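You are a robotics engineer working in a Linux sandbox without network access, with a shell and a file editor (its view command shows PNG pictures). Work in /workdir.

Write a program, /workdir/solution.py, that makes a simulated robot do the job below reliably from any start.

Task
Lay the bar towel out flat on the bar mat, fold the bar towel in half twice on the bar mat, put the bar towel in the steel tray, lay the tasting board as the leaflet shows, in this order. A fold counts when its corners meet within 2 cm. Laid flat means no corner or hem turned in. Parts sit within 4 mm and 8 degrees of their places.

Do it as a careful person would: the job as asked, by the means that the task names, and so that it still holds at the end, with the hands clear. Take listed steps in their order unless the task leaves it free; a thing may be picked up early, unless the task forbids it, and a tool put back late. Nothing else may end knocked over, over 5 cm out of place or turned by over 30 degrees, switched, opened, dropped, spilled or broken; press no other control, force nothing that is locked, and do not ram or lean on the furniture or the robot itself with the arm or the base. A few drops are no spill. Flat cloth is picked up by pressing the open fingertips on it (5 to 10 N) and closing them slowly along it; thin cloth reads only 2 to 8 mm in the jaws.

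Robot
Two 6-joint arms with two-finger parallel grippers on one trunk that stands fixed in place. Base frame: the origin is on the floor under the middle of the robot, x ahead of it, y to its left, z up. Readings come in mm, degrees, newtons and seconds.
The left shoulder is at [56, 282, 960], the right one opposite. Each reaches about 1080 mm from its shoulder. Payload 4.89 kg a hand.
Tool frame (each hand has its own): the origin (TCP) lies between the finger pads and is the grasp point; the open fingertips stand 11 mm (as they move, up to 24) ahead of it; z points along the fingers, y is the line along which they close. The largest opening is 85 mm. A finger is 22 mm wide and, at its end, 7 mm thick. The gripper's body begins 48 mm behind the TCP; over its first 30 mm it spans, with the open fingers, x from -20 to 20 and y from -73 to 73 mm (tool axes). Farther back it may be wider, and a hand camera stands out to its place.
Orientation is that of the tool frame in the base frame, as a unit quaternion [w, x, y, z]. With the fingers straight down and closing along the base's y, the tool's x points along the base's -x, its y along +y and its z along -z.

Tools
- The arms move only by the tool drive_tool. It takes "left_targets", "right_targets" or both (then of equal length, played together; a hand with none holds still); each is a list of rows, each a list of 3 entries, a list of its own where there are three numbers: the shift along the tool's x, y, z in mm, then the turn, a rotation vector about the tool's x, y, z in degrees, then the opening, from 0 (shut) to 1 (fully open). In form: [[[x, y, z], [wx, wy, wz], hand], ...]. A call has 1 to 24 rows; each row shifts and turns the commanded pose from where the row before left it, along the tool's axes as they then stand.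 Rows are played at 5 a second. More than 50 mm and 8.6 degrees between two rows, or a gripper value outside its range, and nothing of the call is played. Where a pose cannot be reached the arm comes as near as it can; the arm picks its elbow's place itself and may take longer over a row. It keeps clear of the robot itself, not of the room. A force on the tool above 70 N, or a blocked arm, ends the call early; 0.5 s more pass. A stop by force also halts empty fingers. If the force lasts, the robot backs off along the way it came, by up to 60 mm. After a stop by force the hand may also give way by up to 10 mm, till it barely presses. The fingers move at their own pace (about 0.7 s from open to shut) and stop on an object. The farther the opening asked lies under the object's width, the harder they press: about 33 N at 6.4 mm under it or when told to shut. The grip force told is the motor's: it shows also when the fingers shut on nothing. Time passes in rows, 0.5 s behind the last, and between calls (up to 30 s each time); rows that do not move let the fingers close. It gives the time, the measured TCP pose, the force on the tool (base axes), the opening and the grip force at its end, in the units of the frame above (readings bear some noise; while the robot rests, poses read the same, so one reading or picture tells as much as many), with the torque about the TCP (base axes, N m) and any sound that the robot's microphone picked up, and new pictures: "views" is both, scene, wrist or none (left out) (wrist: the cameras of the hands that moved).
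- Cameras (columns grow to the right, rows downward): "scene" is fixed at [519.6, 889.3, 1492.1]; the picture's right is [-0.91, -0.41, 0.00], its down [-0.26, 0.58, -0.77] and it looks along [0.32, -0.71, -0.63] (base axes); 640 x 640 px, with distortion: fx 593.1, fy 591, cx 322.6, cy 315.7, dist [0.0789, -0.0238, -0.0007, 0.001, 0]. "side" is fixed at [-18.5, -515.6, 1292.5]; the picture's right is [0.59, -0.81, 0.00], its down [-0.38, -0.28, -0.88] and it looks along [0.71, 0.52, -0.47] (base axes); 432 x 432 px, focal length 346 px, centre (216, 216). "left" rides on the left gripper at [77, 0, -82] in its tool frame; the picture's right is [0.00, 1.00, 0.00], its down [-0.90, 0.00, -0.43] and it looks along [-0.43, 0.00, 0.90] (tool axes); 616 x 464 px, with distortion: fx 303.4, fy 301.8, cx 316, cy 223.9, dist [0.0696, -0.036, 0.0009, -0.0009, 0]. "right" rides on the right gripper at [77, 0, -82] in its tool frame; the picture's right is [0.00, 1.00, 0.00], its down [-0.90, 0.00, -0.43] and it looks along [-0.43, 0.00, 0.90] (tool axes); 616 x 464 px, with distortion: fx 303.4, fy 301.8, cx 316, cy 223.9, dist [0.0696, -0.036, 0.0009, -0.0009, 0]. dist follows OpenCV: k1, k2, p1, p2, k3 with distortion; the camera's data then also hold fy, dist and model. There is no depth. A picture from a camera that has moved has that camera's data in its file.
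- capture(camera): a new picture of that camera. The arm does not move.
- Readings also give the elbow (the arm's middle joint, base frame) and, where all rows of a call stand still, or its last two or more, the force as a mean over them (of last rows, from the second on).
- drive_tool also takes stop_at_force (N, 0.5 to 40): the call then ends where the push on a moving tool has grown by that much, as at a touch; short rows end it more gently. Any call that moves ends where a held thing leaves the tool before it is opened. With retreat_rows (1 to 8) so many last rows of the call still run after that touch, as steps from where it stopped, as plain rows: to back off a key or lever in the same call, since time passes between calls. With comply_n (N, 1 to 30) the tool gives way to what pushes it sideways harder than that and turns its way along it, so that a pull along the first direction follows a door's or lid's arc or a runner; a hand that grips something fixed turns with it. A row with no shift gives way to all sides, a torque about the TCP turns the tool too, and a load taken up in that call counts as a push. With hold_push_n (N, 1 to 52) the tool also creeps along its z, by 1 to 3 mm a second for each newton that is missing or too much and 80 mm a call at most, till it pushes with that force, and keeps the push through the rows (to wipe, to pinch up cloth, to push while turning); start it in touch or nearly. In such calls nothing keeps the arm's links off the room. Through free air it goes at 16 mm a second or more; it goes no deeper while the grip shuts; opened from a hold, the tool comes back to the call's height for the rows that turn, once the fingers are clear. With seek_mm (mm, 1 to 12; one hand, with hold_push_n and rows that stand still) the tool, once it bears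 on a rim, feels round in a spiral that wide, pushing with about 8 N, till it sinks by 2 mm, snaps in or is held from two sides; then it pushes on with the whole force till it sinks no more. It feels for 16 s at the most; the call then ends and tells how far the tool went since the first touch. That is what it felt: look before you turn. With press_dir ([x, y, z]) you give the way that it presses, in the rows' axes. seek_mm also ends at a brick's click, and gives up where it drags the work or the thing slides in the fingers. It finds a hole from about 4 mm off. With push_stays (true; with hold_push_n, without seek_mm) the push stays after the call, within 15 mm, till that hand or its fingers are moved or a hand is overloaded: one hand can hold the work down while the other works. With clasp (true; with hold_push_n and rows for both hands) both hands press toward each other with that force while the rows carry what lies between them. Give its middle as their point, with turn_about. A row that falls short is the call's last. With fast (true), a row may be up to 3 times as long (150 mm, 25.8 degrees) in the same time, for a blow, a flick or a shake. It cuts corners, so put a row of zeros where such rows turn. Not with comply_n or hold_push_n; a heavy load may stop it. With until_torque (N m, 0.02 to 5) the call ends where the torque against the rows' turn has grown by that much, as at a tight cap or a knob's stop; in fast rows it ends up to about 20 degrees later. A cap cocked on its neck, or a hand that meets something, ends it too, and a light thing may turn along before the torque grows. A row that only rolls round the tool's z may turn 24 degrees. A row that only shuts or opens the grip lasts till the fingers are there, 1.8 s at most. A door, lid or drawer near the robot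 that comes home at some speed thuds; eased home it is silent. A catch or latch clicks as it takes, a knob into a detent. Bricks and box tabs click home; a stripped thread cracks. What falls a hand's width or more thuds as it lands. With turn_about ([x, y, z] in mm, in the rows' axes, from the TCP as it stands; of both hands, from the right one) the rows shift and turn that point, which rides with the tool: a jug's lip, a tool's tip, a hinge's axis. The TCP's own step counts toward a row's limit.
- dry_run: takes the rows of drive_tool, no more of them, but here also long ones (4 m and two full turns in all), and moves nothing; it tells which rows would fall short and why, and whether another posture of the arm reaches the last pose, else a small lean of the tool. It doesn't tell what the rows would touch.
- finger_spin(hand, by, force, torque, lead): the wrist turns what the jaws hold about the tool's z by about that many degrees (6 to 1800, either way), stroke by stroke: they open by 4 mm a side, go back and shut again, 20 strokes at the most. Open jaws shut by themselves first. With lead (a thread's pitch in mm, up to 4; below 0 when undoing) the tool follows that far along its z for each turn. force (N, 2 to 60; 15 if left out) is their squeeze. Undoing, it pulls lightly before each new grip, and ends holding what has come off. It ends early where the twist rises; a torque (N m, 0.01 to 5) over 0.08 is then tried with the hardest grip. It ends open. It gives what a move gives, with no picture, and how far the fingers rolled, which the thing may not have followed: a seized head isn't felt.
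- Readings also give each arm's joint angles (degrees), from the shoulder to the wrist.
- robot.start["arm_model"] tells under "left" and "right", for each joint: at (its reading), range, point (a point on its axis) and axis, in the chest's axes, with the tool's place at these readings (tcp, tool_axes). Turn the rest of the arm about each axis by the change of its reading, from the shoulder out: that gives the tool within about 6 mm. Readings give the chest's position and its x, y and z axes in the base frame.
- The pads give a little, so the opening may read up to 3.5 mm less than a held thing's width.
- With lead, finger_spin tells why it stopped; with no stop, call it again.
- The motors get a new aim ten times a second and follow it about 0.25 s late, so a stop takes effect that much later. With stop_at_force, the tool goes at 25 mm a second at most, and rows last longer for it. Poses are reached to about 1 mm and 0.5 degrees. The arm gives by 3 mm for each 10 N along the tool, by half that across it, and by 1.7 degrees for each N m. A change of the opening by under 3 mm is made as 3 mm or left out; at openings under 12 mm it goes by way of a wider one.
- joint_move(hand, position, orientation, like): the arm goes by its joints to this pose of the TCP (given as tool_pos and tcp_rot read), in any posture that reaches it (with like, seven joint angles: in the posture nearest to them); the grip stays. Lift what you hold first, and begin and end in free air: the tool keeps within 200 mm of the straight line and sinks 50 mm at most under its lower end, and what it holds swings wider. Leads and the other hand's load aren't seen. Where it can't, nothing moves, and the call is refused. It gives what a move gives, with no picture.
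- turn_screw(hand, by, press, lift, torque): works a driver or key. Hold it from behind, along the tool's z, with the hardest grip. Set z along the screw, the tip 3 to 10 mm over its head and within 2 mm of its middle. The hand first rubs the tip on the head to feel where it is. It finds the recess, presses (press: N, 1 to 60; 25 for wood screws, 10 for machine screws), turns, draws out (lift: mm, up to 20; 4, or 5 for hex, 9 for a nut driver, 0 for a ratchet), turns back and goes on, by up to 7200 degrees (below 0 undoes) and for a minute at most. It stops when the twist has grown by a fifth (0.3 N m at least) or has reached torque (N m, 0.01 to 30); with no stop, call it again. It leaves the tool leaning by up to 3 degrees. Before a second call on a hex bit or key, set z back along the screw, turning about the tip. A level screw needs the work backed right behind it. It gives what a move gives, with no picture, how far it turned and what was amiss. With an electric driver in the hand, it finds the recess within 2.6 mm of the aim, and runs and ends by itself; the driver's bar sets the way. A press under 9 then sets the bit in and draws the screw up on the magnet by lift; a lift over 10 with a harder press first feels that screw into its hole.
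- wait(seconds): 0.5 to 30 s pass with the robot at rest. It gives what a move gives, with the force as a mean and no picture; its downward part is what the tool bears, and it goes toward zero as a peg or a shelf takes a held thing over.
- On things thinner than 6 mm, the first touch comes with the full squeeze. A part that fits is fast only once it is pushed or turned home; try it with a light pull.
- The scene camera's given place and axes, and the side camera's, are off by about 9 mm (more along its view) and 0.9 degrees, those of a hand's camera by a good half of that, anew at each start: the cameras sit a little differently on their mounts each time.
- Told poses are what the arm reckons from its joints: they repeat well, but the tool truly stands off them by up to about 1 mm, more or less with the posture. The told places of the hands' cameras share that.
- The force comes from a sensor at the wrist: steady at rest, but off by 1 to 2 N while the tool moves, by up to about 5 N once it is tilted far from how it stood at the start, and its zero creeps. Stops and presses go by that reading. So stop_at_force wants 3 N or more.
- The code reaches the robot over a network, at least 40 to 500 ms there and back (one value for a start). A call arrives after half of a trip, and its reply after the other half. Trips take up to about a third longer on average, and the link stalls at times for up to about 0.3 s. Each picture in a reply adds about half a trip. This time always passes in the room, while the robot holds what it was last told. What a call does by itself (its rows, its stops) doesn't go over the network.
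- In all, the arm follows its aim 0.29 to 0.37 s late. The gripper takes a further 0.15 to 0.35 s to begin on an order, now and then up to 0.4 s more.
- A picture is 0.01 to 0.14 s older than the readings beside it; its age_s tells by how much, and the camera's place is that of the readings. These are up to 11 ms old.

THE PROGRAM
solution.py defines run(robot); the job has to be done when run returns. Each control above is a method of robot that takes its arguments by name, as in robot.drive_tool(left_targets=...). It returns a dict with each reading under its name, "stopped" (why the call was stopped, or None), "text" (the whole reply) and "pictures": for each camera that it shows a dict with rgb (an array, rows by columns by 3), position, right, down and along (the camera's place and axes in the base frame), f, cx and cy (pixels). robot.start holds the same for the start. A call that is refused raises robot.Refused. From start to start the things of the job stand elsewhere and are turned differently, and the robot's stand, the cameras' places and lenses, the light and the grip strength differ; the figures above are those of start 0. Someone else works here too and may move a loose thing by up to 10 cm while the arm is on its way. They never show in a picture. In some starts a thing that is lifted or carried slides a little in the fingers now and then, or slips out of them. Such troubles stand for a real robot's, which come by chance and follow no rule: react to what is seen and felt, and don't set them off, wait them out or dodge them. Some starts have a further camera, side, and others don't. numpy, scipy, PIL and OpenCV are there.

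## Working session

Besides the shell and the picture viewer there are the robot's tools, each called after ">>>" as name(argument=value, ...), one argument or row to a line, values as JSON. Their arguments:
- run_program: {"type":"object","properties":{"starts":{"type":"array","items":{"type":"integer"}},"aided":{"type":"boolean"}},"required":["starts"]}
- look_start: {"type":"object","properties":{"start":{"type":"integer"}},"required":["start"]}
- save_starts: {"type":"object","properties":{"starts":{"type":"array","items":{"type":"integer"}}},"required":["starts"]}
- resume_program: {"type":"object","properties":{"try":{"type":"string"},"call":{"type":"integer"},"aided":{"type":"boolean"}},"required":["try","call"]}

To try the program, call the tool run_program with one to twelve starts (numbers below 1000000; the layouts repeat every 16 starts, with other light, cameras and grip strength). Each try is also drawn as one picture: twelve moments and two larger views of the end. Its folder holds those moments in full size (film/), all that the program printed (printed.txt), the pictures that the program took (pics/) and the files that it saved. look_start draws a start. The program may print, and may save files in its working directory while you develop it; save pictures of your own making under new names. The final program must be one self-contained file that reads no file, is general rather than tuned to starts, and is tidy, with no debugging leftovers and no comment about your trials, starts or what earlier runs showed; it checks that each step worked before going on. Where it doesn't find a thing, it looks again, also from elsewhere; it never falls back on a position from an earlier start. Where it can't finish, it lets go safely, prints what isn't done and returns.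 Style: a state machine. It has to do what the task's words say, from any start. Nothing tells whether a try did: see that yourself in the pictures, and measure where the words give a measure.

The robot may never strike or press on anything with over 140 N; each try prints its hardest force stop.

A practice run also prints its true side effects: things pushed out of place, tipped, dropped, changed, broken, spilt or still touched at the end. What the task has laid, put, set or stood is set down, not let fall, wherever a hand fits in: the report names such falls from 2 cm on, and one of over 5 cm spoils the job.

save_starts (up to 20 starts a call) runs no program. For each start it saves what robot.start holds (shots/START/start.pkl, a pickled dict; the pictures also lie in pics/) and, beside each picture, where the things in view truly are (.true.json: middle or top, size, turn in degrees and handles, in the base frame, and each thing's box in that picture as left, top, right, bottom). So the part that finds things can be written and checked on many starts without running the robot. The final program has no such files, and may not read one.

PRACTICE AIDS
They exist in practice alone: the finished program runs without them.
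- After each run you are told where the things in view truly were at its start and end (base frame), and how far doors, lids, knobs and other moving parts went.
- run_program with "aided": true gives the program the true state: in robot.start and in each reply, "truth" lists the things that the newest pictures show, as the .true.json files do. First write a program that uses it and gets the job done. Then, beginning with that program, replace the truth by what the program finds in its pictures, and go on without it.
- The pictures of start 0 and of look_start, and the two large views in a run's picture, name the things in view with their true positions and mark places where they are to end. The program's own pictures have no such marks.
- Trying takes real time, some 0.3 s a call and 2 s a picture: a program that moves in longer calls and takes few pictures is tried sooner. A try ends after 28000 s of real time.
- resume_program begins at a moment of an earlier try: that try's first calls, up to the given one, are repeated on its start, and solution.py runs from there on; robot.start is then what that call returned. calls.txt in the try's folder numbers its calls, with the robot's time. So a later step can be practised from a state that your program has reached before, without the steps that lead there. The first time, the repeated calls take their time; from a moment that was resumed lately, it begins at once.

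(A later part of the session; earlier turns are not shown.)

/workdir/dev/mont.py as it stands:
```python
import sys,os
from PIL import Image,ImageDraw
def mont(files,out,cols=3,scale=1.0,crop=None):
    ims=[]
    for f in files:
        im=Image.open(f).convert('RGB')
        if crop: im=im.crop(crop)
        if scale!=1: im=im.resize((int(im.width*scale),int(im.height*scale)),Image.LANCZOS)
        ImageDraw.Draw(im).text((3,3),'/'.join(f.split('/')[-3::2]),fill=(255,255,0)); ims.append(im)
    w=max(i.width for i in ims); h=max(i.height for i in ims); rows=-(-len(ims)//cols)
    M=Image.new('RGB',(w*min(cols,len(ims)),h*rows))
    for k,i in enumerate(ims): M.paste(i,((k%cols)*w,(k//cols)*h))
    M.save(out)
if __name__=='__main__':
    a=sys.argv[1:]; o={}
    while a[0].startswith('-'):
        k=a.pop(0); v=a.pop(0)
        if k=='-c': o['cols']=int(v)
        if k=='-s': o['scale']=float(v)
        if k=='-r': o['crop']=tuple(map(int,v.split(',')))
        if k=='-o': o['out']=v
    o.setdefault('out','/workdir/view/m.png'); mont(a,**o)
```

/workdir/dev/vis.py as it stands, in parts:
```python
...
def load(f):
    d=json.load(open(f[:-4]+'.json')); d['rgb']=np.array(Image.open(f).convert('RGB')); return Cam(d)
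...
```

>>> run_program(
  starts=[48,49,50,51,52,53,54,55,56,57],
  aided=true,
)

```text
start 48: the program ran to its end; ended at 27 s after 12 calls; force stops 0; side effects: none; picture: runs/009_start48/film.png
truly, at the start (base frame, mm): bar towel middle [945.0, -341.0, 761.0], its own corners [[885.0, -362.0, 741.0], [950.0, -431.0, 759.0], [985.0, -422.0, 744.0], [872.0, -274.0, 741.0]], 20% lying open; bar mat top [800.0, -10.0, 744.0], turned -90.0 degrees; towel tray top [725.0, -375.0, 744.0], turned -90.0 degrees; yellow taster glass middle [897.0, 330.0, 776.0], turned -69.0 degrees; yellow name block middle [850.0, 413.0, 756.0], turned -92.0 degrees; red taster glass middle [783.0, 565.0, 776.0], turned -75.0 degrees; red name block middle [839.0, 244.0, 756.0], turned -122.0 degrees; black taster glass middle [905.0, 250.0, 776.0], turned -104.0 degrees; black name block middle [809.0, 465.0, 756.0], turned -112.0 degrees; blue taster glass middle [928.0, 400.0, 776.0], turned -86.0 degrees; blue name block middle [807.0, 364.0, 756.0], turned -97.0 degrees; steel tray middle [725.0, -375.0, 751.0], turned -90.0 degrees
truly, at the end (base frame, mm): bar towel middle [945.0, -341.0, 761.0], its own corners [[885.0, -362.0, 741.0], [950.0, -431.0, 759.0], [985.0, -422.0, 744.0], [872.0, -274.0, 741.0]], 20% lying open; bar mat top [800.0, -10.0, 744.0], turned -90.0 degrees; towel tray top [725.0, -375.0, 744.0], turned -90.0 degrees; yellow taster glass middle [897.0, 330.0, 776.0], turned -69.0 degrees; yellow name block middle [850.0, 413.0, 756.0], turned -92.0 degrees; red taster glass middle [783.0, 565.0, 776.0], turned -75.0 degrees; red name block middle [839.0, 244.0, 756.0], turned -122.0 degrees; black taster glass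 middle [905.0, 250.0, 776.0], turned -104.0 degrees; black name block middle [809.0, 465.0, 756.0], turned -112.0 degrees; blue taster glass middle [928.0, 400.0, 776.0], turned -86.0 degrees; blue name block middle [807.0, 364.0, 756.0], turned -97.0 degrees; tasting board middle [705.0, 370.0, 755.0], turned -90.0 degrees; steel tray middle [725.0, -375.0, 751.0], turned -90.0 degrees; leaflet middle [1141.0, 322.0, 873.0], turned -100.0 degrees

start 49: the program ran to its end; ended at 27 s after 12 calls; force stops 0; side effects: none; picture: runs/009_start49/film.png
truly, at the start (base frame, mm): bar towel middle [945.0, -341.0, 761.0], its own corners [[885.0, -362.0, 741.0], [950.0, -431.0, 759.0], [985.0, -422.0, 744.0], [872.0, -274.0, 741.0]], 20% lying open; bar mat top [800.0, -10.0, 744.0], turned -90.0 degrees; towel tray top [725.0, -375.0, 744.0], turned -90.0 degrees; yellow taster glass middle [930.0, 329.0, 776.0], turned -81.0 degrees; yellow name block middle [849.0, 390.0, 756.0], turned -112.0 degrees; red taster glass middle [944.0, 486.0, 776.0], turned -79.0 degrees; red name block middle [800.0, 247.0, 756.0], turned -99.0 degrees; black taster glass middle [954.0, 247.0, 776.0], turned -100.0 degrees; black name block middle [843.0, 460.0, 756.0], turned -49.0 degrees; blue taster glass middle [951.0, 413.0, 776.0], turned -109.0 degrees; blue name block middle [820.0, 312.0, 756.0], turned -109.0 degrees; tasting board middle [705.0, 370.0, 755.0], turned -90.0 degrees; steel tray middle [725.0, -375.0, 751.0], turned -90.0 degrees
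truly, at the end (base frame, mm): bar towel middle [945.0, -341.0, 761.0], its own corners [[885.0, -362.0, 741.0], [950.0, -431.0, 759.0], [985.0, -422.0, 744.0], [872.0, -274.0, 741.0]], 20% lying open; bar mat top [800.0, -10.0, 744.0], turned -90.0 degrees; towel tray top [725.0, -375.0, 744.0], turned -90.0 degrees; yellow taster glass middle [930.0, 329.0, 776.0], turned -81.0 degrees; yellow name block middle [849.0, 390.0, 756.0], turned -112.0 degrees; red taster glass middle [944.0, 486.0, 776.0], turned -79.0 degrees; red name block middle [800.0, 247.0, 756.0], turned -99.0 degrees; black taster glass middle [954.0, 247.0, 776.0], turned -100.0 degrees; black name block middle [843.0, 460.0, 756.0], turned -49.0 degrees; blue taster glass middle [951.0, 413.0, 776.0], turned -109.0 degrees; blue name block middle [820.0, 312.0, 756.0], turned -109.0 degrees; tasting board middle [705.0, 370.0, 755.0], turned -90.0 degrees; leaflet middle [1115.0, 355.0, 873.0], turned -96.0 degrees; steel tray middle [725.0, -375.0, 751.0], turned -90.0 degrees

start 50: the program ran to its end; ended at 28 s after 12 calls; force stops 0; side effects: none; picture: runs/009_start50/film.png
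truly, at the start (base frame, mm): bar towel middle [945.0, -341.0, 761.0], its own corners [[885.0, -362.0, 741.0], [950.0, -431.0, 759.0], [985.0, -422.0, 744.0], [872.0, -274.0, 741.0]], 20% lying open; bar mat top [800.0, -10.0, 744.0], turned -90.0 degrees; towel tray top [725.0, -375.0, 744.0], turned -90.0 degrees; yellow taster glass middle [902.0, 350.0, 776.0], turned -88.0 degrees; yellow name block middle [817.0, 400.0, 756.0], turned -75.0 degrees; red taster glass middle [800.0, 558.0, 776.0], turned -74.0 degrees; red name block middle [821.0, 246.0, 756.0], turned -89.0 degrees; black taster glass middle [891.0, 227.0, 776.0], turned -83.0 degrees; black name block middle [826.0, 482.0, 756.0], turned -92.0 degrees; blue taster glass middle [891.0, 470.0, 776.0], turned -103.0 degrees; blue name block middle [794.0, 323.0, 756.0], turned -101.0 degrees; steel tray middle [725.0, -375.0, 751.0], turned -90.0 degrees
truly, at the end (base frame, mm): bar towel middle [945.0, -341.0, 761.0], its own corners [[885.0, -362.0, 741.0], [950.0, -431.0, 759.0], [985.0, -422.0, 744.0], [872.0, -274.0, 741.0]], 20% lying open; bar mat top [800.0, -10.0, 744.0], turned -90.0 degrees; towel tray top [725.0, -375.0, 744.0], turned -90.0 degrees; yellow taster glass middle [902.0, 350.0, 776.0], turned -88.0 degrees; yellow name block middle [817.0, 400.0, 756.0], turned -75.0 degrees; red taster glass middle [800.0, 558.0, 776.0], turned -74.0 degrees; red name block middle [821.0, 246.0, 756.0], turned -89.0 degrees; black taster glass middle [891.0, 227.0, 776.0], turned -83.0 degrees; black name block middle [826.0, 482.0, 756.0], turned -92.0 degrees; blue taster glass middle [891.0, 470.0, 776.0], turned -103.0 degrees; blue name block middle [794.0, 323.0, 756.0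], turned -101.0 degrees; tasting board middle [705.0, 370.0, 755.0], turned -90.0 degrees; leaflet middle [1085.0, 352.0, 873.0], turned -82.0 degrees; steel tray middle [725.0, -375.0, 751.0], turned -90.0 degrees

start 51: the program ran to its end; ended at 31 s after 12 calls; force stops 0; side effects: none; picture: runs/009_start51/film.png
truly, at the start (base frame, mm): bar towel middle [945.0, -341.0, 761.0], its own corners [[885.0, -362.0, 741.0], [950.0, -431.0, 759.0], [985.0, -422.0, 744.0], [872.0, -274.0, 741.0]], 20% lying open; bar mat top [800.0, -10.0, 744.0], turned -90.0 degrees; towel tray top [725.0, -375.0, 744.0], turned -90.0 degrees; yellow taster glass middle [871.0, 341.0, 776.0], turned -93.0 degrees; yellow name block middle [929.0, 344.0, 756.0], turned -120.0 degrees; red taster glass middle [891.0, 544.0, 776.0], turned -57.0 degrees; red name block middle [821.0, 230.0, 756.0], turned -93.0 degrees; black taster glass middle [873.0, 248.0, 776.0], turned -84.0 degrees; black name block middle [822.0, 449.0, 756.0], turned -70.0 degrees; blue taster glass middle [908.0, 436.0, 776.0], turned -66.0 degrees; blue name block middle [804.0, 319.0, 756.0], turned -119.0 degrees; tasting board middle [705.0, 370.0, 755.0], turned -90.0 degrees; steel tray middle [725.0, -375.0, 751.0], turned -90.0 degrees
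truly, at the end (base frame, mm): bar towel middle [945.0, -341.0, 761.0], its own corners [[885.0, -362.0, 741.0], [950.0, -431.0, 759.0], [985.0, -422.0, 744.0], [872.0, -274.0, 741.0]], 20% lying open; bar mat top [800.0, -10.0, 744.0], turned -90.0 degrees; towel tray top [725.0, -375.0, 744.0], turned -90.0 degrees; yellow taster glass middle [871.0, 341.0, 776.0], turned -93.0 degrees; yellow name block middle [929.0, 344.0, 756.0], turned -120.0 degrees; red taster glass middle [891.0, 544.0, 776.0], turned -57.0 degrees; red name block middle [821.0, 230.0, 756.0], turned -93.0 degrees; black taster glass middle [873.0, 248.0, 776.0], turned -84.0 degrees; black name block middle [822.0, 449.0, 756.0], turned -70.0 degrees; blue taster glass middle [908.0, 436.0, 776.0], turned -66.0 degrees; blue name block middle [804.0, 319.0, 756.0], turned -119.0 degrees; tasting board middle [705.0, 370.0, 755.0], turned -90.0 degrees; leaflet middle [1081.0, 288.0, 873.0], turned -90.0 degrees; steel tray middle [725.0, -375.0, 751.0], turned -90.0 degrees

start 52: the program ran to its end; ended at 31 s after 12 calls; force stops 0; side effects: none; picture: runs/009_start52/film.png
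truly, at the start (base frame, mm): bar towel middle [945.0, -341.0, 761.0], its own corners [[885.0, -362.0, 741.0], [950.0, -431.0, 759.0], [985.0, -422.0, 744.0], [872.0, -274.0, 741.0]], 20% lying open; bar mat top [800.0, -10.0, 744.0], turned -90.0 degrees; towel tray top [725.0, -375.0, 744.0], turned -90.0 degrees; yellow taster glass middle [920.0, 331.0, 776.0], turned -107.0 degrees; yellow name block middle [828.0, 399.0, 756.0], turned -109.0 degrees; red taster glass middle [842.0, 567.0, 776.0], turned -74.0 degrees; red name block middle [860.0, 258.0, 756.0], turned -106.0 degrees; black taster glass middle [928.0, 248.0, 776.0], turned -95.0 degrees; black name block middle [842.0, 496.0, 756.0], turned -120.0 degrees; blue taster glass middle [892.0, 417.0, 776.0], turned -96.0 degrees; blue name block middle [795.0, 243.0, 756.0], turned -109.0 degrees; tasting board middle [705.0, 370.0, 755.0], turned -90.0 degrees; steel tray middle [725.0, -375.0, 751.0], turned -90.0 degrees
truly, at the end (base frame, mm): bar towel middle [945.0, -341.0, 761.0], its own corners [[885.0, -362.0, 741.0], [950.0, -431.0, 759.0], [985.0, -422.0, 744.0], [872.0, -274.0, 741.0]], 20% lying open; bar mat top [800.0, -10.0, 744.0], turned -90.0 degrees; towel tray top [725.0, -375.0, 744.0], turned -90.0 degrees; yellow taster glass middle [920.0, 331.0, 776.0], turned -107.0 degrees; yellow name block middle [828.0, 399.0, 756.0], turned -109.0 degrees; red taster glass middle [842.0, 567.0, 776.0], turned -74.0 degrees; red name block middle [860.0, 258.0, 756.0], turned -106.0 degrees; black taster glass middle [928.0, 248.0, 776.0], turned -95.0 degrees; black name block middle [842.0, 496.0, 756.0], turned -120.0 degrees; blue taster glass middle [892.0, 417.0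, 776.0], turned -96.0 degrees; blue name block middle [795.0, 243.0, 756.0], turned -109.0 degrees; tasting board middle [705.0, 370.0, 755.0], turned -90.0 degrees; leaflet middle [1080.0, 300.0, 873.0], turned -87.0 degrees; steel tray middle [725.0, -375.0, 751.0], turned -90.0 degrees

start 53: the program ran to its end; ended at 29 s after 12 calls; force stops 0; side effects: none; picture: runs/009_start53/film.png
truly, at the start (base frame, mm): bar towel middle [945.0, -341.0, 761.0], its own corners [[885.0, -362.0, 741.0], [950.0, -431.0, 759.0], [985.0, -422.0, 744.0], [872.0, -274.0, 741.0]], 20% lying open; bar mat top [800.0, -10.0, 744.0], turned -90.0 degrees; towel tray top [725.0, -375.0, 744.0], turned -90.0 degrees; yellow taster glass middle [938.0, 353.0, 776.0], turned -81.0 degrees; yellow name block middle [875.0, 358.0, 756.0], turned -107.0 degrees; red taster glass middle [959.0, 512.0, 776.0], turned -91.0 degrees; red name block middle [800.0, 259.0, 756.0], turned -108.0 degrees; black taster glass middle [905.0, 234.0, 776.0], turned -62.0 degrees; black name block middle [796.0, 512.0, 756.0], turned -62.0 degrees; blue taster glass middle [920.0, 436.0, 776.0], turned -113.0 degrees; blue name block middle [805.0, 371.0, 756.0], turned -108.0 degrees; steel tray middle [725.0, -375.0, 751.0], turned -90.0 degrees
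truly, at the end (base frame, mm): bar towel middle [945.0, -341.0, 761.0], its own corners [[885.0, -362.0, 741.0], [950.0, -431.0, 759.0], [985.0, -422.0, 744.0], [872.0, -274.0, 741.0]], 20% lying open; bar mat top [800.0, -10.0, 744.0], turned -90.0 degrees; towel tray top [725.0, -375.0, 744.0], turned -90.0 degrees; yellow taster glass middle [938.0, 353.0, 776.0], turned -81.0 degrees; yellow name block middle [875.0, 358.0, 756.0], turned -107.0 degrees; red taster glass middle [959.0, 512.0, 776.0], turned -91.0 degrees; red name block middle [800.0, 259.0, 756.0], turned -108.0 degrees; black taster glass middle [905.0, 234.0, 776.0], turned -62.0 degrees; black name block middle [796.0, 512.0, 756.0], turned -62.0 degrees; blue taster glass middle [920.0, 436.0, 776.0], turned -113.0 degrees; blue name block middle [805.0, 371.0, 756.0], turned -108.0 degrees; tasting board middle [705.0, 370.0, 755.0], turned -90.0 degrees; steel tray middle [725.0, -375.0, 751.0], turned -90.0 degrees; leaflet middle [1131.0, 324.0, 873.0], turned -100.0 degrees

start 54: the program ran to its end; ended at 29 s after 12 calls; force stops 0; side effects: none; picture: runs/009_start54/film.png
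truly, at the start (base frame, mm): bar towel middle [945.0, -341.0, 761.0], its own corners [[885.0, -362.0, 741.0], [950.0, -431.0, 759.0], [985.0, -422.0, 744.0], [872.0, -274.0, 741.0]], 20% lying open; bar mat top [800.0, -10.0, 744.0], turned -90.0 degrees; towel tray top [725.0, -375.0, 744.0], turned -90.0 degrees; yellow taster glass middle [934.0, 344.0, 776.0], turned -85.0 degrees; yellow name block middle [861.0, 363.0, 756.0], turned -108.0 degrees; red taster glass middle [905.0, 523.0, 776.0], turned -56.0 degrees; red name block middle [848.0, 233.0, 756.0], turned -87.0 degrees; black taster glass middle [923.0, 246.0, 776.0], turned -122.0 degrees; black name block middle [822.0, 529.0, 756.0], turned -113.0 degrees; blue taster glass middle [883.0, 443.0, 776.0], turned -100.0 degrees; blue name block middle [808.0, 378.0, 756.0], turned -90.0 degrees; steel tray middle [725.0, -375.0, 751.0], turned -90.0 degrees; tasting board middle [705.0, 370.0, 755.0], turned -90.0 degrees
truly, at the end (base frame, mm): bar towel middle [945.0, -341.0, 761.0], its own corners [[885.0, -362.0, 741.0], [950.0, -431.0, 759.0], [985.0, -422.0, 744.0], [872.0, -274.0, 741.0]], 20% lying open; bar mat top [800.0, -10.0, 744.0], turned -90.0 degrees; towel tray top [725.0, -375.0, 744.0], turned -90.0 degrees; yellow taster glass middle [934.0, 344.0, 776.0], turned -85.0 degrees; yellow name block middle [861.0, 363.0, 756.0], turned -108.0 degrees; red taster glass middle [905.0, 523.0, 776.0], turned -56.0 degrees; red name block middle [848.0, 233.0, 756.0], turned -87.0 degrees; black taster glass middle [923.0, 246.0, 776.0], turned -122.0 degrees; black name block middle [822.0, 529.0, 756.0], turned -113.0 degrees; blue taster glass middle [883.0, 443.0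, 776.0], turned -100.0 degrees; blue name block middle [808.0, 378.0, 756.0], turned -90.0 degrees; tasting board middle [705.0, 370.0, 755.0], turned -90.0 degrees; leaflet middle [1107.0, 317.0, 873.0], turned -96.0 degrees; steel tray middle [725.0, -375.0, 751.0], turned -90.0 degrees

start 55: the program ran to its end; ended at 28 s after 12 calls; force stops 0; side effects: none; picture: runs/009_start55/film.png
truly, at the start (base frame, mm): bar towel middle [945.0, -341.0, 761.0], its own corners [[885.0, -362.0, 741.0], [950.0, -431.0, 759.0], [985.0, -422.0, 744.0], [872.0, -274.0, 741.0]], 20% lying open; bar mat top [800.0, -10.0, 744.0], turned -90.0 degrees; towel tray top [725.0, -375.0, 744.0], turned -90.0 degrees; yellow taster glass middle [915.0, 321.0, 776.0], turned -89.0 degrees; yellow name block middle [801.0, 424.0, 756.0], turned -74.0 degrees; red taster glass middle [868.0, 527.0, 776.0], turned -96.0 degrees; red name block middle [838.0, 231.0, 756.0], turned -115.0 degrees; black taster glass middle [898.0, 225.0, 776.0], turned -99.0 degrees; black name block middle [796.0, 486.0, 756.0], turned -89.0 degrees; blue taster glass middle [878.0, 392.0, 776.0], turned -120.0 degrees; blue name block middle [837.0, 306.0, 756.0], turned -76.0 degrees; steel tray middle [725.0, -375.0, 751.0], turned -90.0 degrees; tasting board middle [705.0, 370.0, 755.0], turned -90.0 degrees
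truly, at the end (base frame, mm): bar towel middle [945.0, -341.0, 761.0], its own corners [[885.0, -362.0, 741.0], [950.0, -431.0, 759.0], [985.0, -422.0, 744.0], [872.0, -274.0, 741.0]], 20% lying open; bar mat top [800.0, -10.0, 744.0], turned -90.0 degrees; towel tray top [725.0, -375.0, 744.0], turned -90.0 degrees; yellow taster glass middle [915.0, 321.0, 776.0], turned -89.0 degrees; yellow name block middle [801.0, 424.0, 756.0], turned -74.0 degrees; red taster glass middle [868.0, 527.0, 776.0], turned -96.0 degrees; red name block middle [838.0, 231.0, 756.0], turned -115.0 degrees; black taster glass middle [898.0, 225.0, 776.0], turned -99.0 degrees; black name block middle [796.0, 486.0, 756.0], turned -89.0 degrees; blue taster glass middle [878.0, 392.0, 776.0], turned -120.0 degrees; blue name block middle [837.0, 306.0, 756.0], turned -76.0 degrees; tasting board middle [705.0, 370.0, 755.0], turned -90.0 degrees; steel tray middle [725.0, -375.0, 751.0], turned -90.0 degrees

start 56: the program ran to its end; ended at 28 s after 12 calls; force stops 0; side effects: none; picture: runs/009_start56/film.png
truly, at the start (base frame, mm): bar towel middle [945.0, -341.0, 761.0], its own corners [[885.0, -362.0, 741.0], [950.0, -431.0, 759.0], [985.0, -422.0, 744.0], [872.0, -274.0, 741.0]], 20% lying open; bar mat top [800.0, -10.0, 744.0], turned -90.0 degrees; towel tray top [725.0, -375.0, 744.0], turned -90.0 degrees; yellow taster glass middle [902.0, 334.0, 776.0], turned -111.0 degrees; yellow name block middle [793.0, 395.0, 756.0], turned -84.0 degrees; red taster glass middle [935.0, 518.0, 776.0], turned -68.0 degrees; red name block middle [787.0, 236.0, 756.0], turned -101.0 degrees; black taster glass middle [944.0, 226.0, 776.0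], turned -124.0 degrees; black name block middle [898.0, 432.0, 756.0], turned -110.0 degrees; blue taster glass middle [967.0, 418.0, 776.0], turned -104.0 degrees; blue name block middle [838.0, 288.0, 756.0], turned -87.0 degrees; steel tray middle [725.0, -375.0, 751.0], turned -90.0 degrees
truly, at the end (base frame, mm): bar towel middle [945.0, -341.0, 761.0], its own corners [[885.0, -362.0, 741.0], [950.0, -431.0, 759.0], [985.0, -422.0, 744.0], [872.0, -274.0, 741.0]], 20% lying open; bar mat top [800.0, -10.0, 744.0], turned -90.0 degrees; towel tray top [725.0, -375.0, 744.0], turned -90.0 degrees; yellow taster glass middle [902.0, 334.0, 776.0], turned -111.0 degrees; yellow name block middle [793.0, 395.0, 756.0], turned -84.0 degrees; red taster glass middle [935.0, 518.0, 776.0], turned -68.0 degrees; red name block middle [787.0, 236.0, 756.0], turned -101.0 degrees; black taster glass middle [944.0, 226.0, 776.0], turned -124.0 degrees; black name block middle [898.0, 432.0, 756.0], turned -110.0 degrees; blue taster glass middle [967.0, 418.0, 776.0], turned -104.0 degrees; blue name block middle [838.0, 288.0, 756.0], turned -87.0 degrees; tasting board middle [705.0, 370.0, 755.0], turned -90.0 degrees; steel tray middle [725.0, -375.0, 751.0], turned -90.0 degrees

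start 57: the program ran to its end; ended at 29 s after 12 calls; force stops 0; side effects: none; picture: runs/009_start57/film.png
truly, at the start (base frame, mm): bar towel middle [945.0, -341.0, 761.0], its own corners [[885.0, -362.0, 741.0], [950.0, -431.0, 759.0], [985.0, -422.0, 744.0], [872.0, -274.0, 741.0]], 20% lying open; bar mat top [800.0, -10.0, 744.0], turned -90.0 degrees; towel tray top [725.0, -375.0, 744.0], turned -90.0 degrees; yellow taster glass middle [965.0, 345.0, 776.0], turned -90.0 degrees; yellow name block middle [889.0, 340.0, 756.0], turned -70.0 degrees; red taster glass middle [944.0, 523.0, 776.0], turned -81.0 degrees; red name block middle [803.0, 252.0, 756.0], turned -75.0 degrees; black taster glass middle [879.0, 237.0, 776.0], turned -52.0 degrees; black name block middle [890.0, 406.0, 756.0], turned -126.0 degrees; blue taster glass middle [970.0, 414.0, 776.0], turned -100.0 degrees; blue name block middle [818.0, 314.0, 756.0], turned -124.0 degrees; tasting board middle [705.0, 370.0, 755.0], turned -90.0 degrees; steel tray middle [725.0, -375.0, 751.0], turned -90.0 degrees
truly, at the end (base frame, mm): bar towel middle [945.0, -341.0, 761.0], its own corners [[885.0, -362.0, 741.0], [950.0, -431.0, 759.0], [985.0, -422.0, 744.0], [872.0, -274.0, 741.0]], 20% lying open; bar mat top [800.0, -10.0, 744.0], turned -90.0 degrees; towel tray top [725.0, -375.0, 744.0], turned -90.0 degrees; yellow taster glass middle [965.0, 345.0, 776.0], turned -90.0 degrees; yellow name block middle [889.0, 340.0, 756.0], turned -70.0 degrees; red taster glass middle [944.0, 523.0, 776.0], turned -81.0 degrees; red name block middle [803.0, 252.0, 756.0], turned -75.0 degrees; black taster glass middle [879.0, 237.0, 776.0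], turned -52.0 degrees; black name block middle [890.0, 406.0, 756.0], turned -126.0 degrees; blue taster glass middle [970.0, 414.0, 776.0], turned -100.0 degrees; blue name block middle [818.0, 314.0, 756.0], turned -124.0 degrees; tasting board middle [705.0, 370.0, 755.0], turned -90.0 degrees; leaflet middle [1129.0, 335.0, 873.0], turned -94.0 degrees; steel tray middle [725.0, -375.0, 751.0], turned -90.0 degrees
```

```bash
cd /workdir; cat runs/009_start48/log.txt; python3 dev/mont.py -c 4 -s 0.62 $(ls runs/009_start51/pics/*_left.png | tail -12) $(ls runs/009_start51/pics/*_right.png | tail -5 | head -4)
```

```text
(no output)
```

View /workdir/view/m.png

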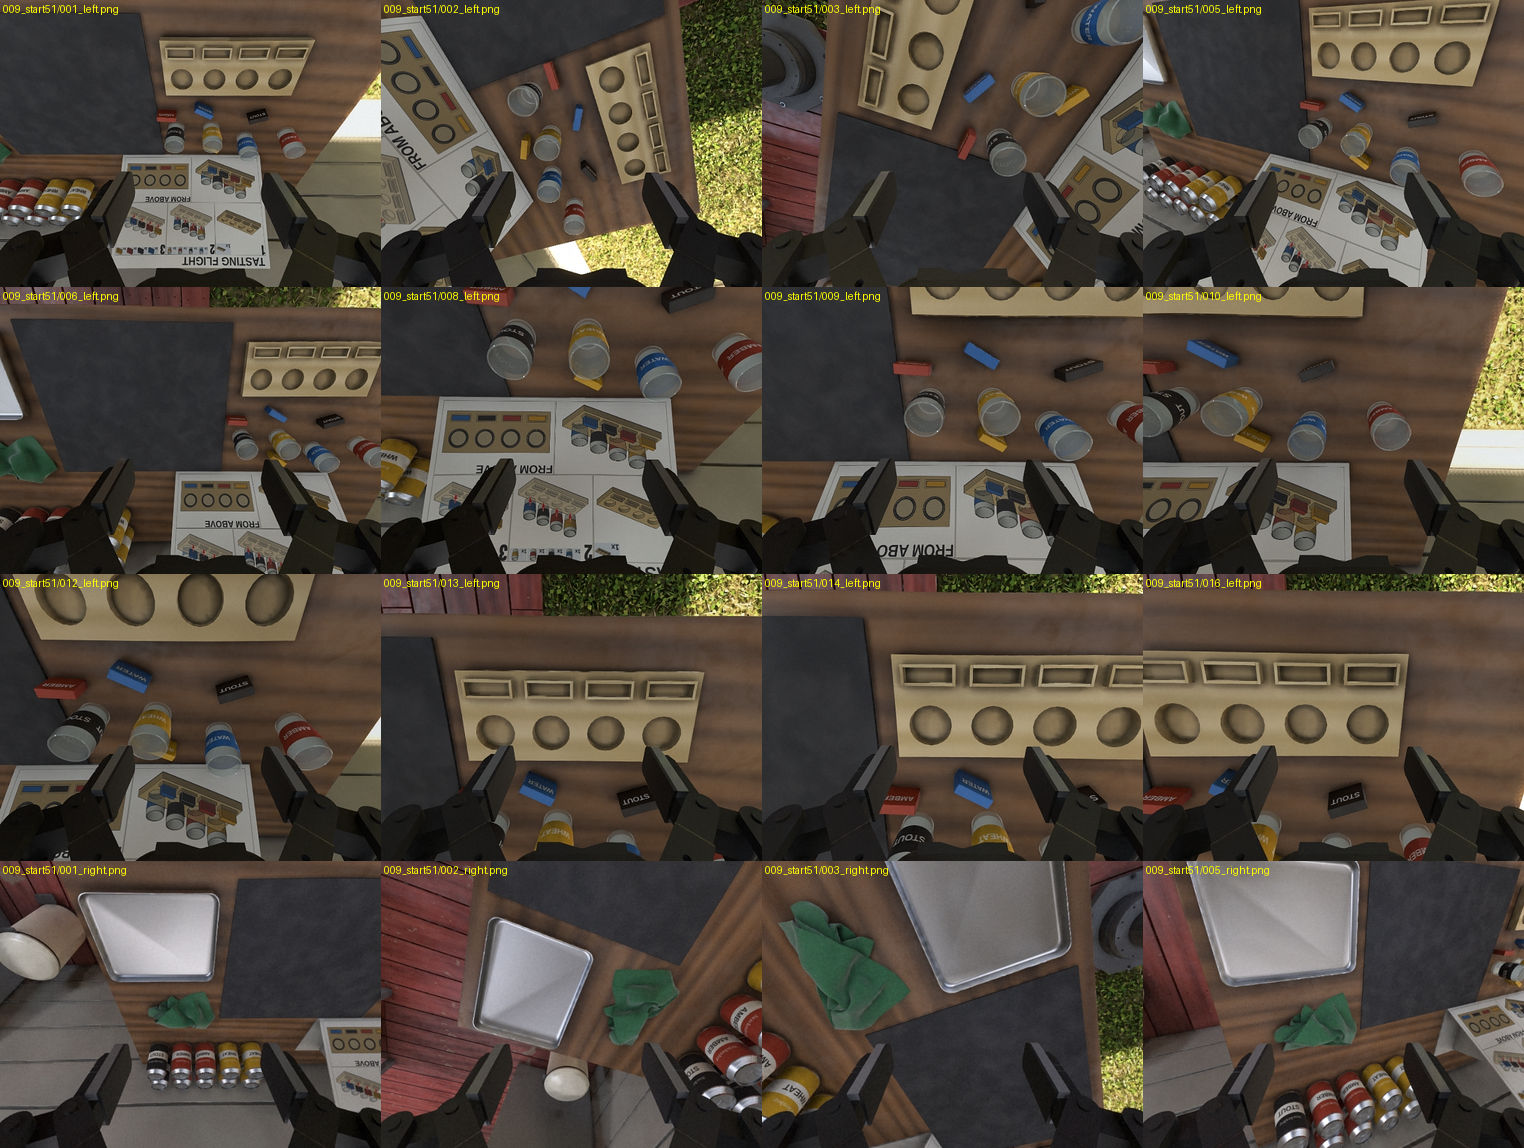

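```bash
mkdir -p /workdir/src && cd /workdir && cat > src/a_geometry.py <<'EOF'
"""Lay a bar towel flat, fold it twice, put it in the tray, then lay the tasting board.

Everything is found with the two hand cameras. Lengths are mm, angles degrees, forces N.
"""
import itertools
import math
from dataclasses import dataclass, field

import cv2
import numpy as np
from scipy.ndimage import gaussian_filter1d
from scipy.optimize import least_squares
from scipy.spatial.transform import Rotation

HANDS = ("left", "right")
SIDE = {"left": 1, "right": -1}
OTHER = {"left": "right", "right": "left"}


class Trouble(Exception):
    """A step cannot be finished."""


# ---------------------------------------------------------------- geometry

def vec(*parts):
    return np.hstack(parts).astype(float)


def length(v):
    return float(np.linalg.norm(v))


def unit(v):
    return np.asarray(v, float) / max(length(v), 1e-9)


def heading(v):
    return math.degrees(math.atan2(v[1], v[0]))


def toward(angle):
    return vec(math.cos(math.radians(angle)), math.sin(math.radians(angle)))


def left_of(v):
    return vec(-v[1], v[0])


def wrap(angle, period=360):
    return (angle + period / 2) % period - period / 2


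def turn(axis, angle):
    return Rotation.from_rotvec(unit(axis) * math.radians(angle)).as_matrix()


def hand_axes(yaw=0.0, lean=0.0, way=None):
    """Tool axes for fingers that point down, leaning toward the heading `way`.

    At yaw 0 they close along the base's y and the camera looks ahead; it also leans that way by default.
    """
    ahead = toward(yaw if way is None else way)
    return turn((ahead[1], -ahead[0], 0), lean) @ turn((0, 0, 1), yaw) @ np.diag([-1.0, 1.0, -1.0])


@dataclass
class Box:
    """A level rectangle: its middle, the heading of its first side, both sides, its height."""
    middle: np.ndarray
    angle: float
    size: np.ndarray
    z: float = 0.0

    @property
    def axes(self):
        return np.array([toward(self.angle), toward(self.angle + 90)])

    def local(self, points):
        return (np.asarray(points)[..., :2] - self.middle) @ self.axes.T

    def world(self, points):
        return self.middle + np.asarray(points, float) @ self.axes

    def corners(self):
        return self.world(np.array([[1, 1], [-1, 1], [-1, -1], [1, -1]]) * self.size / 2)

    def outside(self, points):
        """How far the points lie outside; below zero inside."""
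        return (np.abs(self.local(points)) - self.size / 2).max(-1)


def fit_box(points, tolerance=3.0):
    """The rectangle that most of an outline follows, with the share of the outline that does."""
    centre = np.median(points, axis=0)
    best = (-1, None)
    for angle in np.arange(-45, 45, 1.0):
        box = Box(centre, angle, np.zeros(2))
        local = box.local(points)
        votes, limits = 0, []
        for axis, sign in itertools.product((0, 1), (1, -1)):
            counts = np.bincount(np.maximum(sign * local[:, axis], 0).astype(int), minlength=12)
            counts = gaussian_filter1d(np.r_[0, counts[1:]].astype(float), tolerance / 2, mode="constant")
            votes += counts.max()
            limits.append(sign * (counts.argmax() + 0.5))
        if votes > best[0]:
            high, low = vec(limits[0::2]), vec(limits[1::2])
            best = (votes, vec(box.world((high + low) / 2), angle, high - low))
    fit = least_squares(lambda q: Box(q[:2], q[2], q[3:]).outside(points), best[1],
                        loss="cauchy", f_scale=tolerance / 2)
    return Box(fit.x[:2], fit.x[2], fit.x[3:]), float(np.mean(np.abs(fit.fun) < tolerance))


EOF
cat > src/b_camera.py <<'EOF'
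# ---------------------------------------------------------------- pictures

FINGER_ROW = 0.585      # share of a hand picture's height below which the fingers may hide things


class View:
    """A hand camera's picture. `mount` is the shift and turn by which the camera sits off its told place."""

    def __init__(self, picture, mount=None):
        mount = np.zeros(6) if mount is None else mount
        told = np.array([picture["right"], picture["down"], picture["along"]], float)
        self.picture = picture
        self.rgb = np.asarray(picture["rgb"])
        self.position = vec(picture["position"]) + mount[:3] @ told
        self.axes = Rotation.from_rotvec(np.radians(mount[3:])).as_matrix() @ told
        self.focal = vec(picture["f"], picture.get("fy", picture["f"]))
        self.centre = vec(picture["cx"], picture["cy"])
        self.dist = vec(picture.get("dist", np.zeros(5)))

    def project(self, points):
        q = (np.asarray(points, float) - self.position) @ self.axes.T
        depth = np.maximum(q[..., 2], 1e-3)
        x, y = q[..., 0] / depth, q[..., 1] / depth
        r2 = np.minimum(x * x + y * y, 2.2)
        k1, k2, p1, p2, k3 = self.dist
        gain = 1 + r2 * (k1 + r2 * (k2 + r2 * k3))
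        bent = np.stack([x * gain + 2 * p1 * x * y + p2 * (r2 + 2 * x * x),
                         y * gain + 2 * p2 * x * y + p1 * (r2 + 2 * y * y)], -1)
        return bent * self.focal + self.centre

    def rays(self, pixels):
        plain = (np.asarray(pixels, float).reshape(-1, 1, 2) - self.centre) / self.focal
        plain = cv2.undistortPoints(plain, np.eye(3), self.dist).reshape(-1, 2)
        return np.c_[plain, np.ones(len(plain))] @ self.axes

    def on_level(self, pixels, z):
        """Where the pixels' rays meet the height z."""
        rays = self.rays(pixels)
        return self.position[:2] + rays[:, :2] * ((z - self.position[2]) / rays[:, 2:])

    def sees(self, pixels, margin=3):
        """Whether the pixels lie in the picture and clear of the open fingers."""
        rows, columns = self.rgb.shape[:2]
        u, v = pixels[..., 0], pixels[..., 1]
        between = (np.abs(u - self.centre[0]) < 0.11 * columns) & (v < 0.85 * rows)
        return (u > margin) & (u < columns - margin) & (v > margin) & ((v < FINGER_ROW * rows) | between)

    def sample(self, points, image=None):
        """The picture's values at points of the room (rows by columns by 3), and which of them it sees."""
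        pixels = self.project(points).astype(np.float32)
        image = self.rgb if image is None else image
        return cv2.remap(image, pixels[..., 0], pixels[..., 1], cv2.INTER_LINEAR), self.sees(pixels)


def at_height(points, z):
    points = np.asarray(points, float)
    return np.concatenate([points, np.broadcast_to(z, points.shape[:-1])[..., None]], -1)


class Plan:
    """What a view shows of a level, drawn to scale: columns along the base's x, rows along its y."""

    def __init__(self, view, middle, reach, z, step=1.0):
        self.origin, self.step = vec(middle) - reach, step
        x, y = (np.arange(0, 2 * r, step) for r in np.broadcast_to(reach, 2))
        self.points = self.origin + np.stack(np.meshgrid(x, y), -1)
        self.rgb, self.seen = view.sample(at_height(self.points, z), view.rgb.astype(np.float32))

    def at(self, image, points):
        """Values of an image of this plan at points of the level."""
        cells = ((np.asarray(points) - self.origin) / self.step).astype(np.float32)
        flat = cells.reshape(-1, 1, 2) if cells.ndim < 3 else cells
        values = cv2.remap(image.astype(np.float32), flat[..., 0], flat[..., 1], cv2.INTER_LINEAR)
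        return values.reshape(cells.shape[:-1] + image.shape[2:])

    def outline(self, mask):
        """The outline of the mask's largest part, counter-clockwise, or None."""
        contours, _ = cv2.findContours(mask.astype(np.uint8), cv2.RETR_EXTERNAL, cv2.CHAIN_APPROX_NONE)
        if not contours:
            return None
        contour = max(contours, key=cv2.contourArea)
        points = self.origin + contour[:, 0] * self.step
        return points if cv2.contourArea(contour, oriented=True) > 0 else points[::-1]


def blur(image, sigma):
    return cv2.GaussianBlur(image.astype(np.float32), (0, 0), sigma)


def disc(radius):
    return cv2.getStructuringElement(cv2.MORPH_ELLIPSE, (2 * int(radius) + 1,) * 2)


def opened(mask, radius):
    return cv2.morphologyEx(mask.astype(np.uint8), cv2.MORPH_OPEN, disc(radius)) > 0


def warmth(rgb):
    """Near zero on grey things and about 0.7 on the wood, in light or shade."""
    return np.log((rgb[..., 0] + 4.0) / (rgb[..., 2] + 4.0))


def greenness(rgb):
    return np.log((rgb[..., 1] + 4.0) / (np.maximum(rgb[..., 0], rgb[..., 2]) + 4.0))


# ---------------------------------------------------------------- the mat, and the cameras' mounts

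def find_mat(view, z):
    """The large, dark, plain grey rectangle that a view shows at about the height z."""
    plan = Plan(view, view.on_level([view.centre * (1, 0.65)], z)[0], 420, z, step=2.0)
    rgb = blur(plan.rgb, 1.2)
    warm, light = warmth(rgb), np.log(rgb.sum(-1) + 10)
    busy = blur(np.abs(light - blur(light, 3)), 3) > 0.035
    plain = plan.seen & (warm < 0.33) & (greenness(rgb) < 0.15) & ~busy
    depth = cv2.distanceTransform(np.pad(plain, 1).astype(np.uint8), cv2.DIST_L2, 5)[1:-1, 1:-1]
    if depth.max() * plan.step < 50:
        return None
    core = depth > 0.7 * depth.max()
    seed = plan.points[np.unravel_index(depth.argmax(), depth.shape)]
    wood = warm > np.median(warm[core]) + 0.25
    spokes = np.array([toward(a) for a in np.arange(0, 360, 0.5)])
    points = seed + spokes[:, None] * np.arange(30, 420.0)[:, None]
    hits = plan.at(wood & plan.seen, points) > 0.5
    rim = points[np.arange(len(spokes)), hits.argmax(1)][hits.any(1)]
    if len(rim) < 200:
        return None
    mat, share = fit_box(rim, 4.0)
    mat.z = z
    return mat if share > 0.5 and mat.size.min() > 200 else None


def mat_edge_pixels(view, mat, reach):
    """Pixels at which the mat's top gives way to the wood, each with the side that it belongs to."""
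    rgb = view.rgb.astype(np.float32)
    offsets = np.arange(-reach - 4, reach + 4.01, 0.25)
    pixels, sides = [], []
    for axis, sign in itertools.product((0, 1), (1, -1)):
        if sign * mat.local(view.position)[axis] > mat.size[axis] / 2 + 40:
            continue
        along = np.arange(-mat.size[1 - axis] / 2 + 15, mat.size[1 - axis] / 2 - 15, 5.0)
        local = np.zeros((len(along), len(offsets), 2))
        local[..., axis] = sign * (mat.size[axis] / 2 + offsets)
        local[..., 1 - axis] = along[:, None]
        points = at_height(mat.world(local), mat.z)
        colours, seen = view.sample(points, rgb)
        profile = gaussian_filter1d(warmth(colours), 2, axis=1)
        inner, outer = profile[:, :10].mean(1), profile[:, -10:].mean(1)
        good = seen.all(1) & (outer - inner > 0.25) & (outer - inner < 1.1) & (inner < 0.35)
        share = np.clip((profile - inner[:, None]) / np.maximum(outer - inner, 0.1)[:, None], 0, 1)
        edge = np.clip((1 - np.clip(2 * share - 0.5, 0, 1)).sum(1), 0, len(offsets) - 1)
        found = points[:, 0] + (points[:, 1] - points[:, 0]) * (edge[:, None] - 0.5)
        pixels += list(view.project(found[good]))
        sides += [(axis, sign)] * int(good.sum())
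    return np.array(pixels).reshape(-1, 2), np.array(sides, int).reshape(-1, 2)


def calibrate(pictures, mat):
    """Fit the mat's place and both cameras' mounts so that all (hand, picture) pairs agree on its edges."""
    def unpack(q):
        return {"left": q[:6], "right": q[6:12]}, Box(q[12:14], q[14], q[15:17], q[17])

    def misfit(q, edges):
        mounts, box = unpack(q)
        parts = [q[:12] / np.tile([5, 5, 5, 0.5, 0.5, 0.5], 2)]
        for (hand, picture), (pixels, sides) in zip(pictures, edges):
            if len(pixels):
                view = View(picture, mounts[hand])
                points = view.on_level(pixels, box.z)
                off = sides[:, 1] * box.local(points)[np.arange(len(sides)), sides[:, 0]] - box.size[sides[:, 0]] / 2
                parts.append(off * 300 / np.linalg.norm(at_height(points, box.z) - view.position, axis=1))
        return np.concatenate(parts)

    q = vec(np.zeros(12), mat.middle, mat.angle, mat.size, mat.z)
    for reach, scale in ((30, 5.0), (12, 2.0), (4, 1.0), (3, 0.7)):
        mounts, box = unpack(q)
        edges = [mat_edge_pixels(View(picture, mounts[hand]), box, reach) for hand, picture in pictures]
        fit = least_squares(misfit, q, args=(edges,), loss="soft_l1", f_scale=scale, x_scale="jac", max_nfev=25)
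        q = fit.x
    return *unpack(q), float(np.median(np.abs(fit.fun[12:]))) if len(fit.fun) > 300 else math.inf


EOF
cat > dev/build.py <<'EOF'
import glob
open('/workdir/dev/main.py','w').write(''.join(open(f).read() for f in sorted(glob.glob('/workdir/src/[a-z]_*.py'))).rstrip()+'\n')
EOF
cat > dev/data.py <<'EOF'
import json,glob,pickle,numpy as np
from PIL import Image
from vis import grid,label
np.set_printoptions(precision=1,suppress=True,linewidth=170)
def pic(f):
    d=json.load(open(f[:-4]+'.json')); d['rgb']=np.array(Image.open(f).convert('RGB')); return d
def pics(d,h): return [pic(f) for f in sorted(glob.glob(f'{d}/pics/*_{h}.png'))]
def runs(n): return sorted(glob.glob(f'/workdir/runs/{n}_*'),key=lambda d:int(d.split('start')[-1]))
def show(plan,img=None,gain=1.0):
    "far at top, left at left"
    a=plan.rgb if img is None else img
    a=np.clip(a*gain,0,255).astype('uint8')
    if a.ndim==2: a=np.dstack([a]*3)
    return np.ascontiguousarray(a.transpose(1,0,2)[::-1,::-1])
def px(plan,p):
    c=(np.asarray(p)[:2]-plan.origin)/plan.step; H,W=plan.rgb.shape[:2]
    return (int(round(H-1-c[1])),int(round(W-1-c[0])))
EOF
python3 dev/build.py; cd dev; cat > t_cal.py <<'EOF'
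from main import *; from data import *; import time
for d in runs('009'):
    L=pics(d,'left')[1:6]; R=pics(d,'right')[1:6]; t=time.time()
    m=find_mat(View(R[4]),750); m2=find_mat(View(L[4]),750)
    print(d[-2:],m and (m.middle,round(m.angle,1),m.size),m2 and (m2.middle,m2.size))
    mo,b,e=calibrate([('left',p) for p in L]+[('right',p) for p in R],m)
    print('   ',b.middle,round(b.angle,2),b.size,round(b.z,1),round(e,2),mo['left'],mo['right'],round(time.time()-t,1))
EOF
python3 t_cal.py
```

```text
48 (array([797. ,  -3.1]), np.float64(-0.5), array([362.1, 425.4])) (array([796.1,  -1.2]), array([364.4, 423.1]))
    [800.2  -9.5] -0.01 [368.6 429. ] 741.2 0.14 [-3.1 -0.4  4.  -0.   0.3  0.3] [-2.1  2.3  1.6 -0.2  0.5  0.8] 0.5
49 (array([794.1, -16.1]), np.float64(0.2), array([366.2, 426.4])) (array([790.8, -15.3]), array([358.6, 420.2]))
    [799.   -8.3] 0.03 [368.9 429.6] 740.6 0.09 [ 8.2 -0.6  1.   0.6 -0.2 -0.1] [ 5.8 -1.2  8.3  0.1 -0.1 -0.1] 0.5
50 (array([796.7, -12. ]), np.float64(0.0), array([358.2, 418.7])) (array([789.4,  -0.8]), array([352.8, 412.3]))
    [798.6  -9.1] 0.0 [368.9 429.6] 741.2 0.12 [-1.4  2.7 -8.   0.5  0.1 -0.4] [-2.  -6.2 -3.9  0.5 -0.1 -0.1] 0.5
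51 (array([804.3, -14.9]), np.float64(0.2), array([359.5, 417.4])) (array([813. ,  -3.3]), array([390.4, 413.5]))
    [799.6  -8.6] -0.01 [368.7 429.8] 742.2 0.17 [-0.7  0.  -9.3  0.1 -0.1  0.5] [-1.2 -4.5 -6.3 -0.3 -0.4 -0.3] 0.6
52 (array([793.7, -16.3]), np.float64(-0.1), array([361.2, 420.1])) (array([798.6, -16. ]), array([378.4, 441. ]))
    [799.6 -11.2] 0.07 [370.1 428.9] 738.7 0.14 [-0.8 -5.4 20.6  0.2 -0.1 -0.6] [ 2.7  2.6  3.4 -0.2  0.   0.2] 0.6
53 (array([789.6,  -5. ]), np.float64(0.1), array([363.6, 427.4])) (array([788.8, -10.7]), array([361.3, 422. ]))
    [800.5  -8.9] 0.02 [369.1 430.3] 742.4 0.12 [ 3.6  2.3  1.6  0.5 -0.2  0.4] [-4.4  2.1  6.2  0.5  0.1  0.2] 0.5
54 (array([797.5, -11.3]), np.float64(0.5), array([366.3, 426.7])) (array([793.9,  -7.2]), array([361.1, 422.1]))
    [800.   -9.1] 0.02 [369.5 430.6] 741.5 0.13 [-2.7  1.5 -1.3  0.1 -0.4 -0.1] [-0.2 -3.3  4.6  0.1 -0.1 -0.5] 0.5
55 (array([790.8, -15.7]), np.float64(0.1), array([359., 419.])) (array([800. ,  -7.7]), array([365.2, 425.3]))
    [800.6 -10.1] -0.08 [368.5 429.1] 741.9 0.12 [ 2.5 -3.7  3.6  0.1  0.4 -0.2] [-0.3  3.6  0.9  0.3 -0.2 -0.3] 0.5
56 (array([795.3, -18.8]), np.float64(0.1), array([348.9, 406.3])) (array([789.1, -10.5]), array([364.8, 426.1]))
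    [798.8  -9.5] 0.01 [369.5 428.9] 738.9 0.15 [-4.5  3.4  6.4 -0.  -0.9  0.1] [  1.3  -0.9 -13.7   0.1  -0.1  -0.1] 0.6
57 (array([792.8,  -3.9]), np.float64(0.7), array([370.9, 435.9])) (array([793.3, -12.3]), array([362.1, 423.5]))
    [798.7  -9.8] -0.05 [369.1 429.4] 741.4 0.11 [ 3.  -5.5  1.1  0.7 -0.3  0.4] [ 1.7 -3.9 12.8  0.4  0.7 -0.3] 0.5
```

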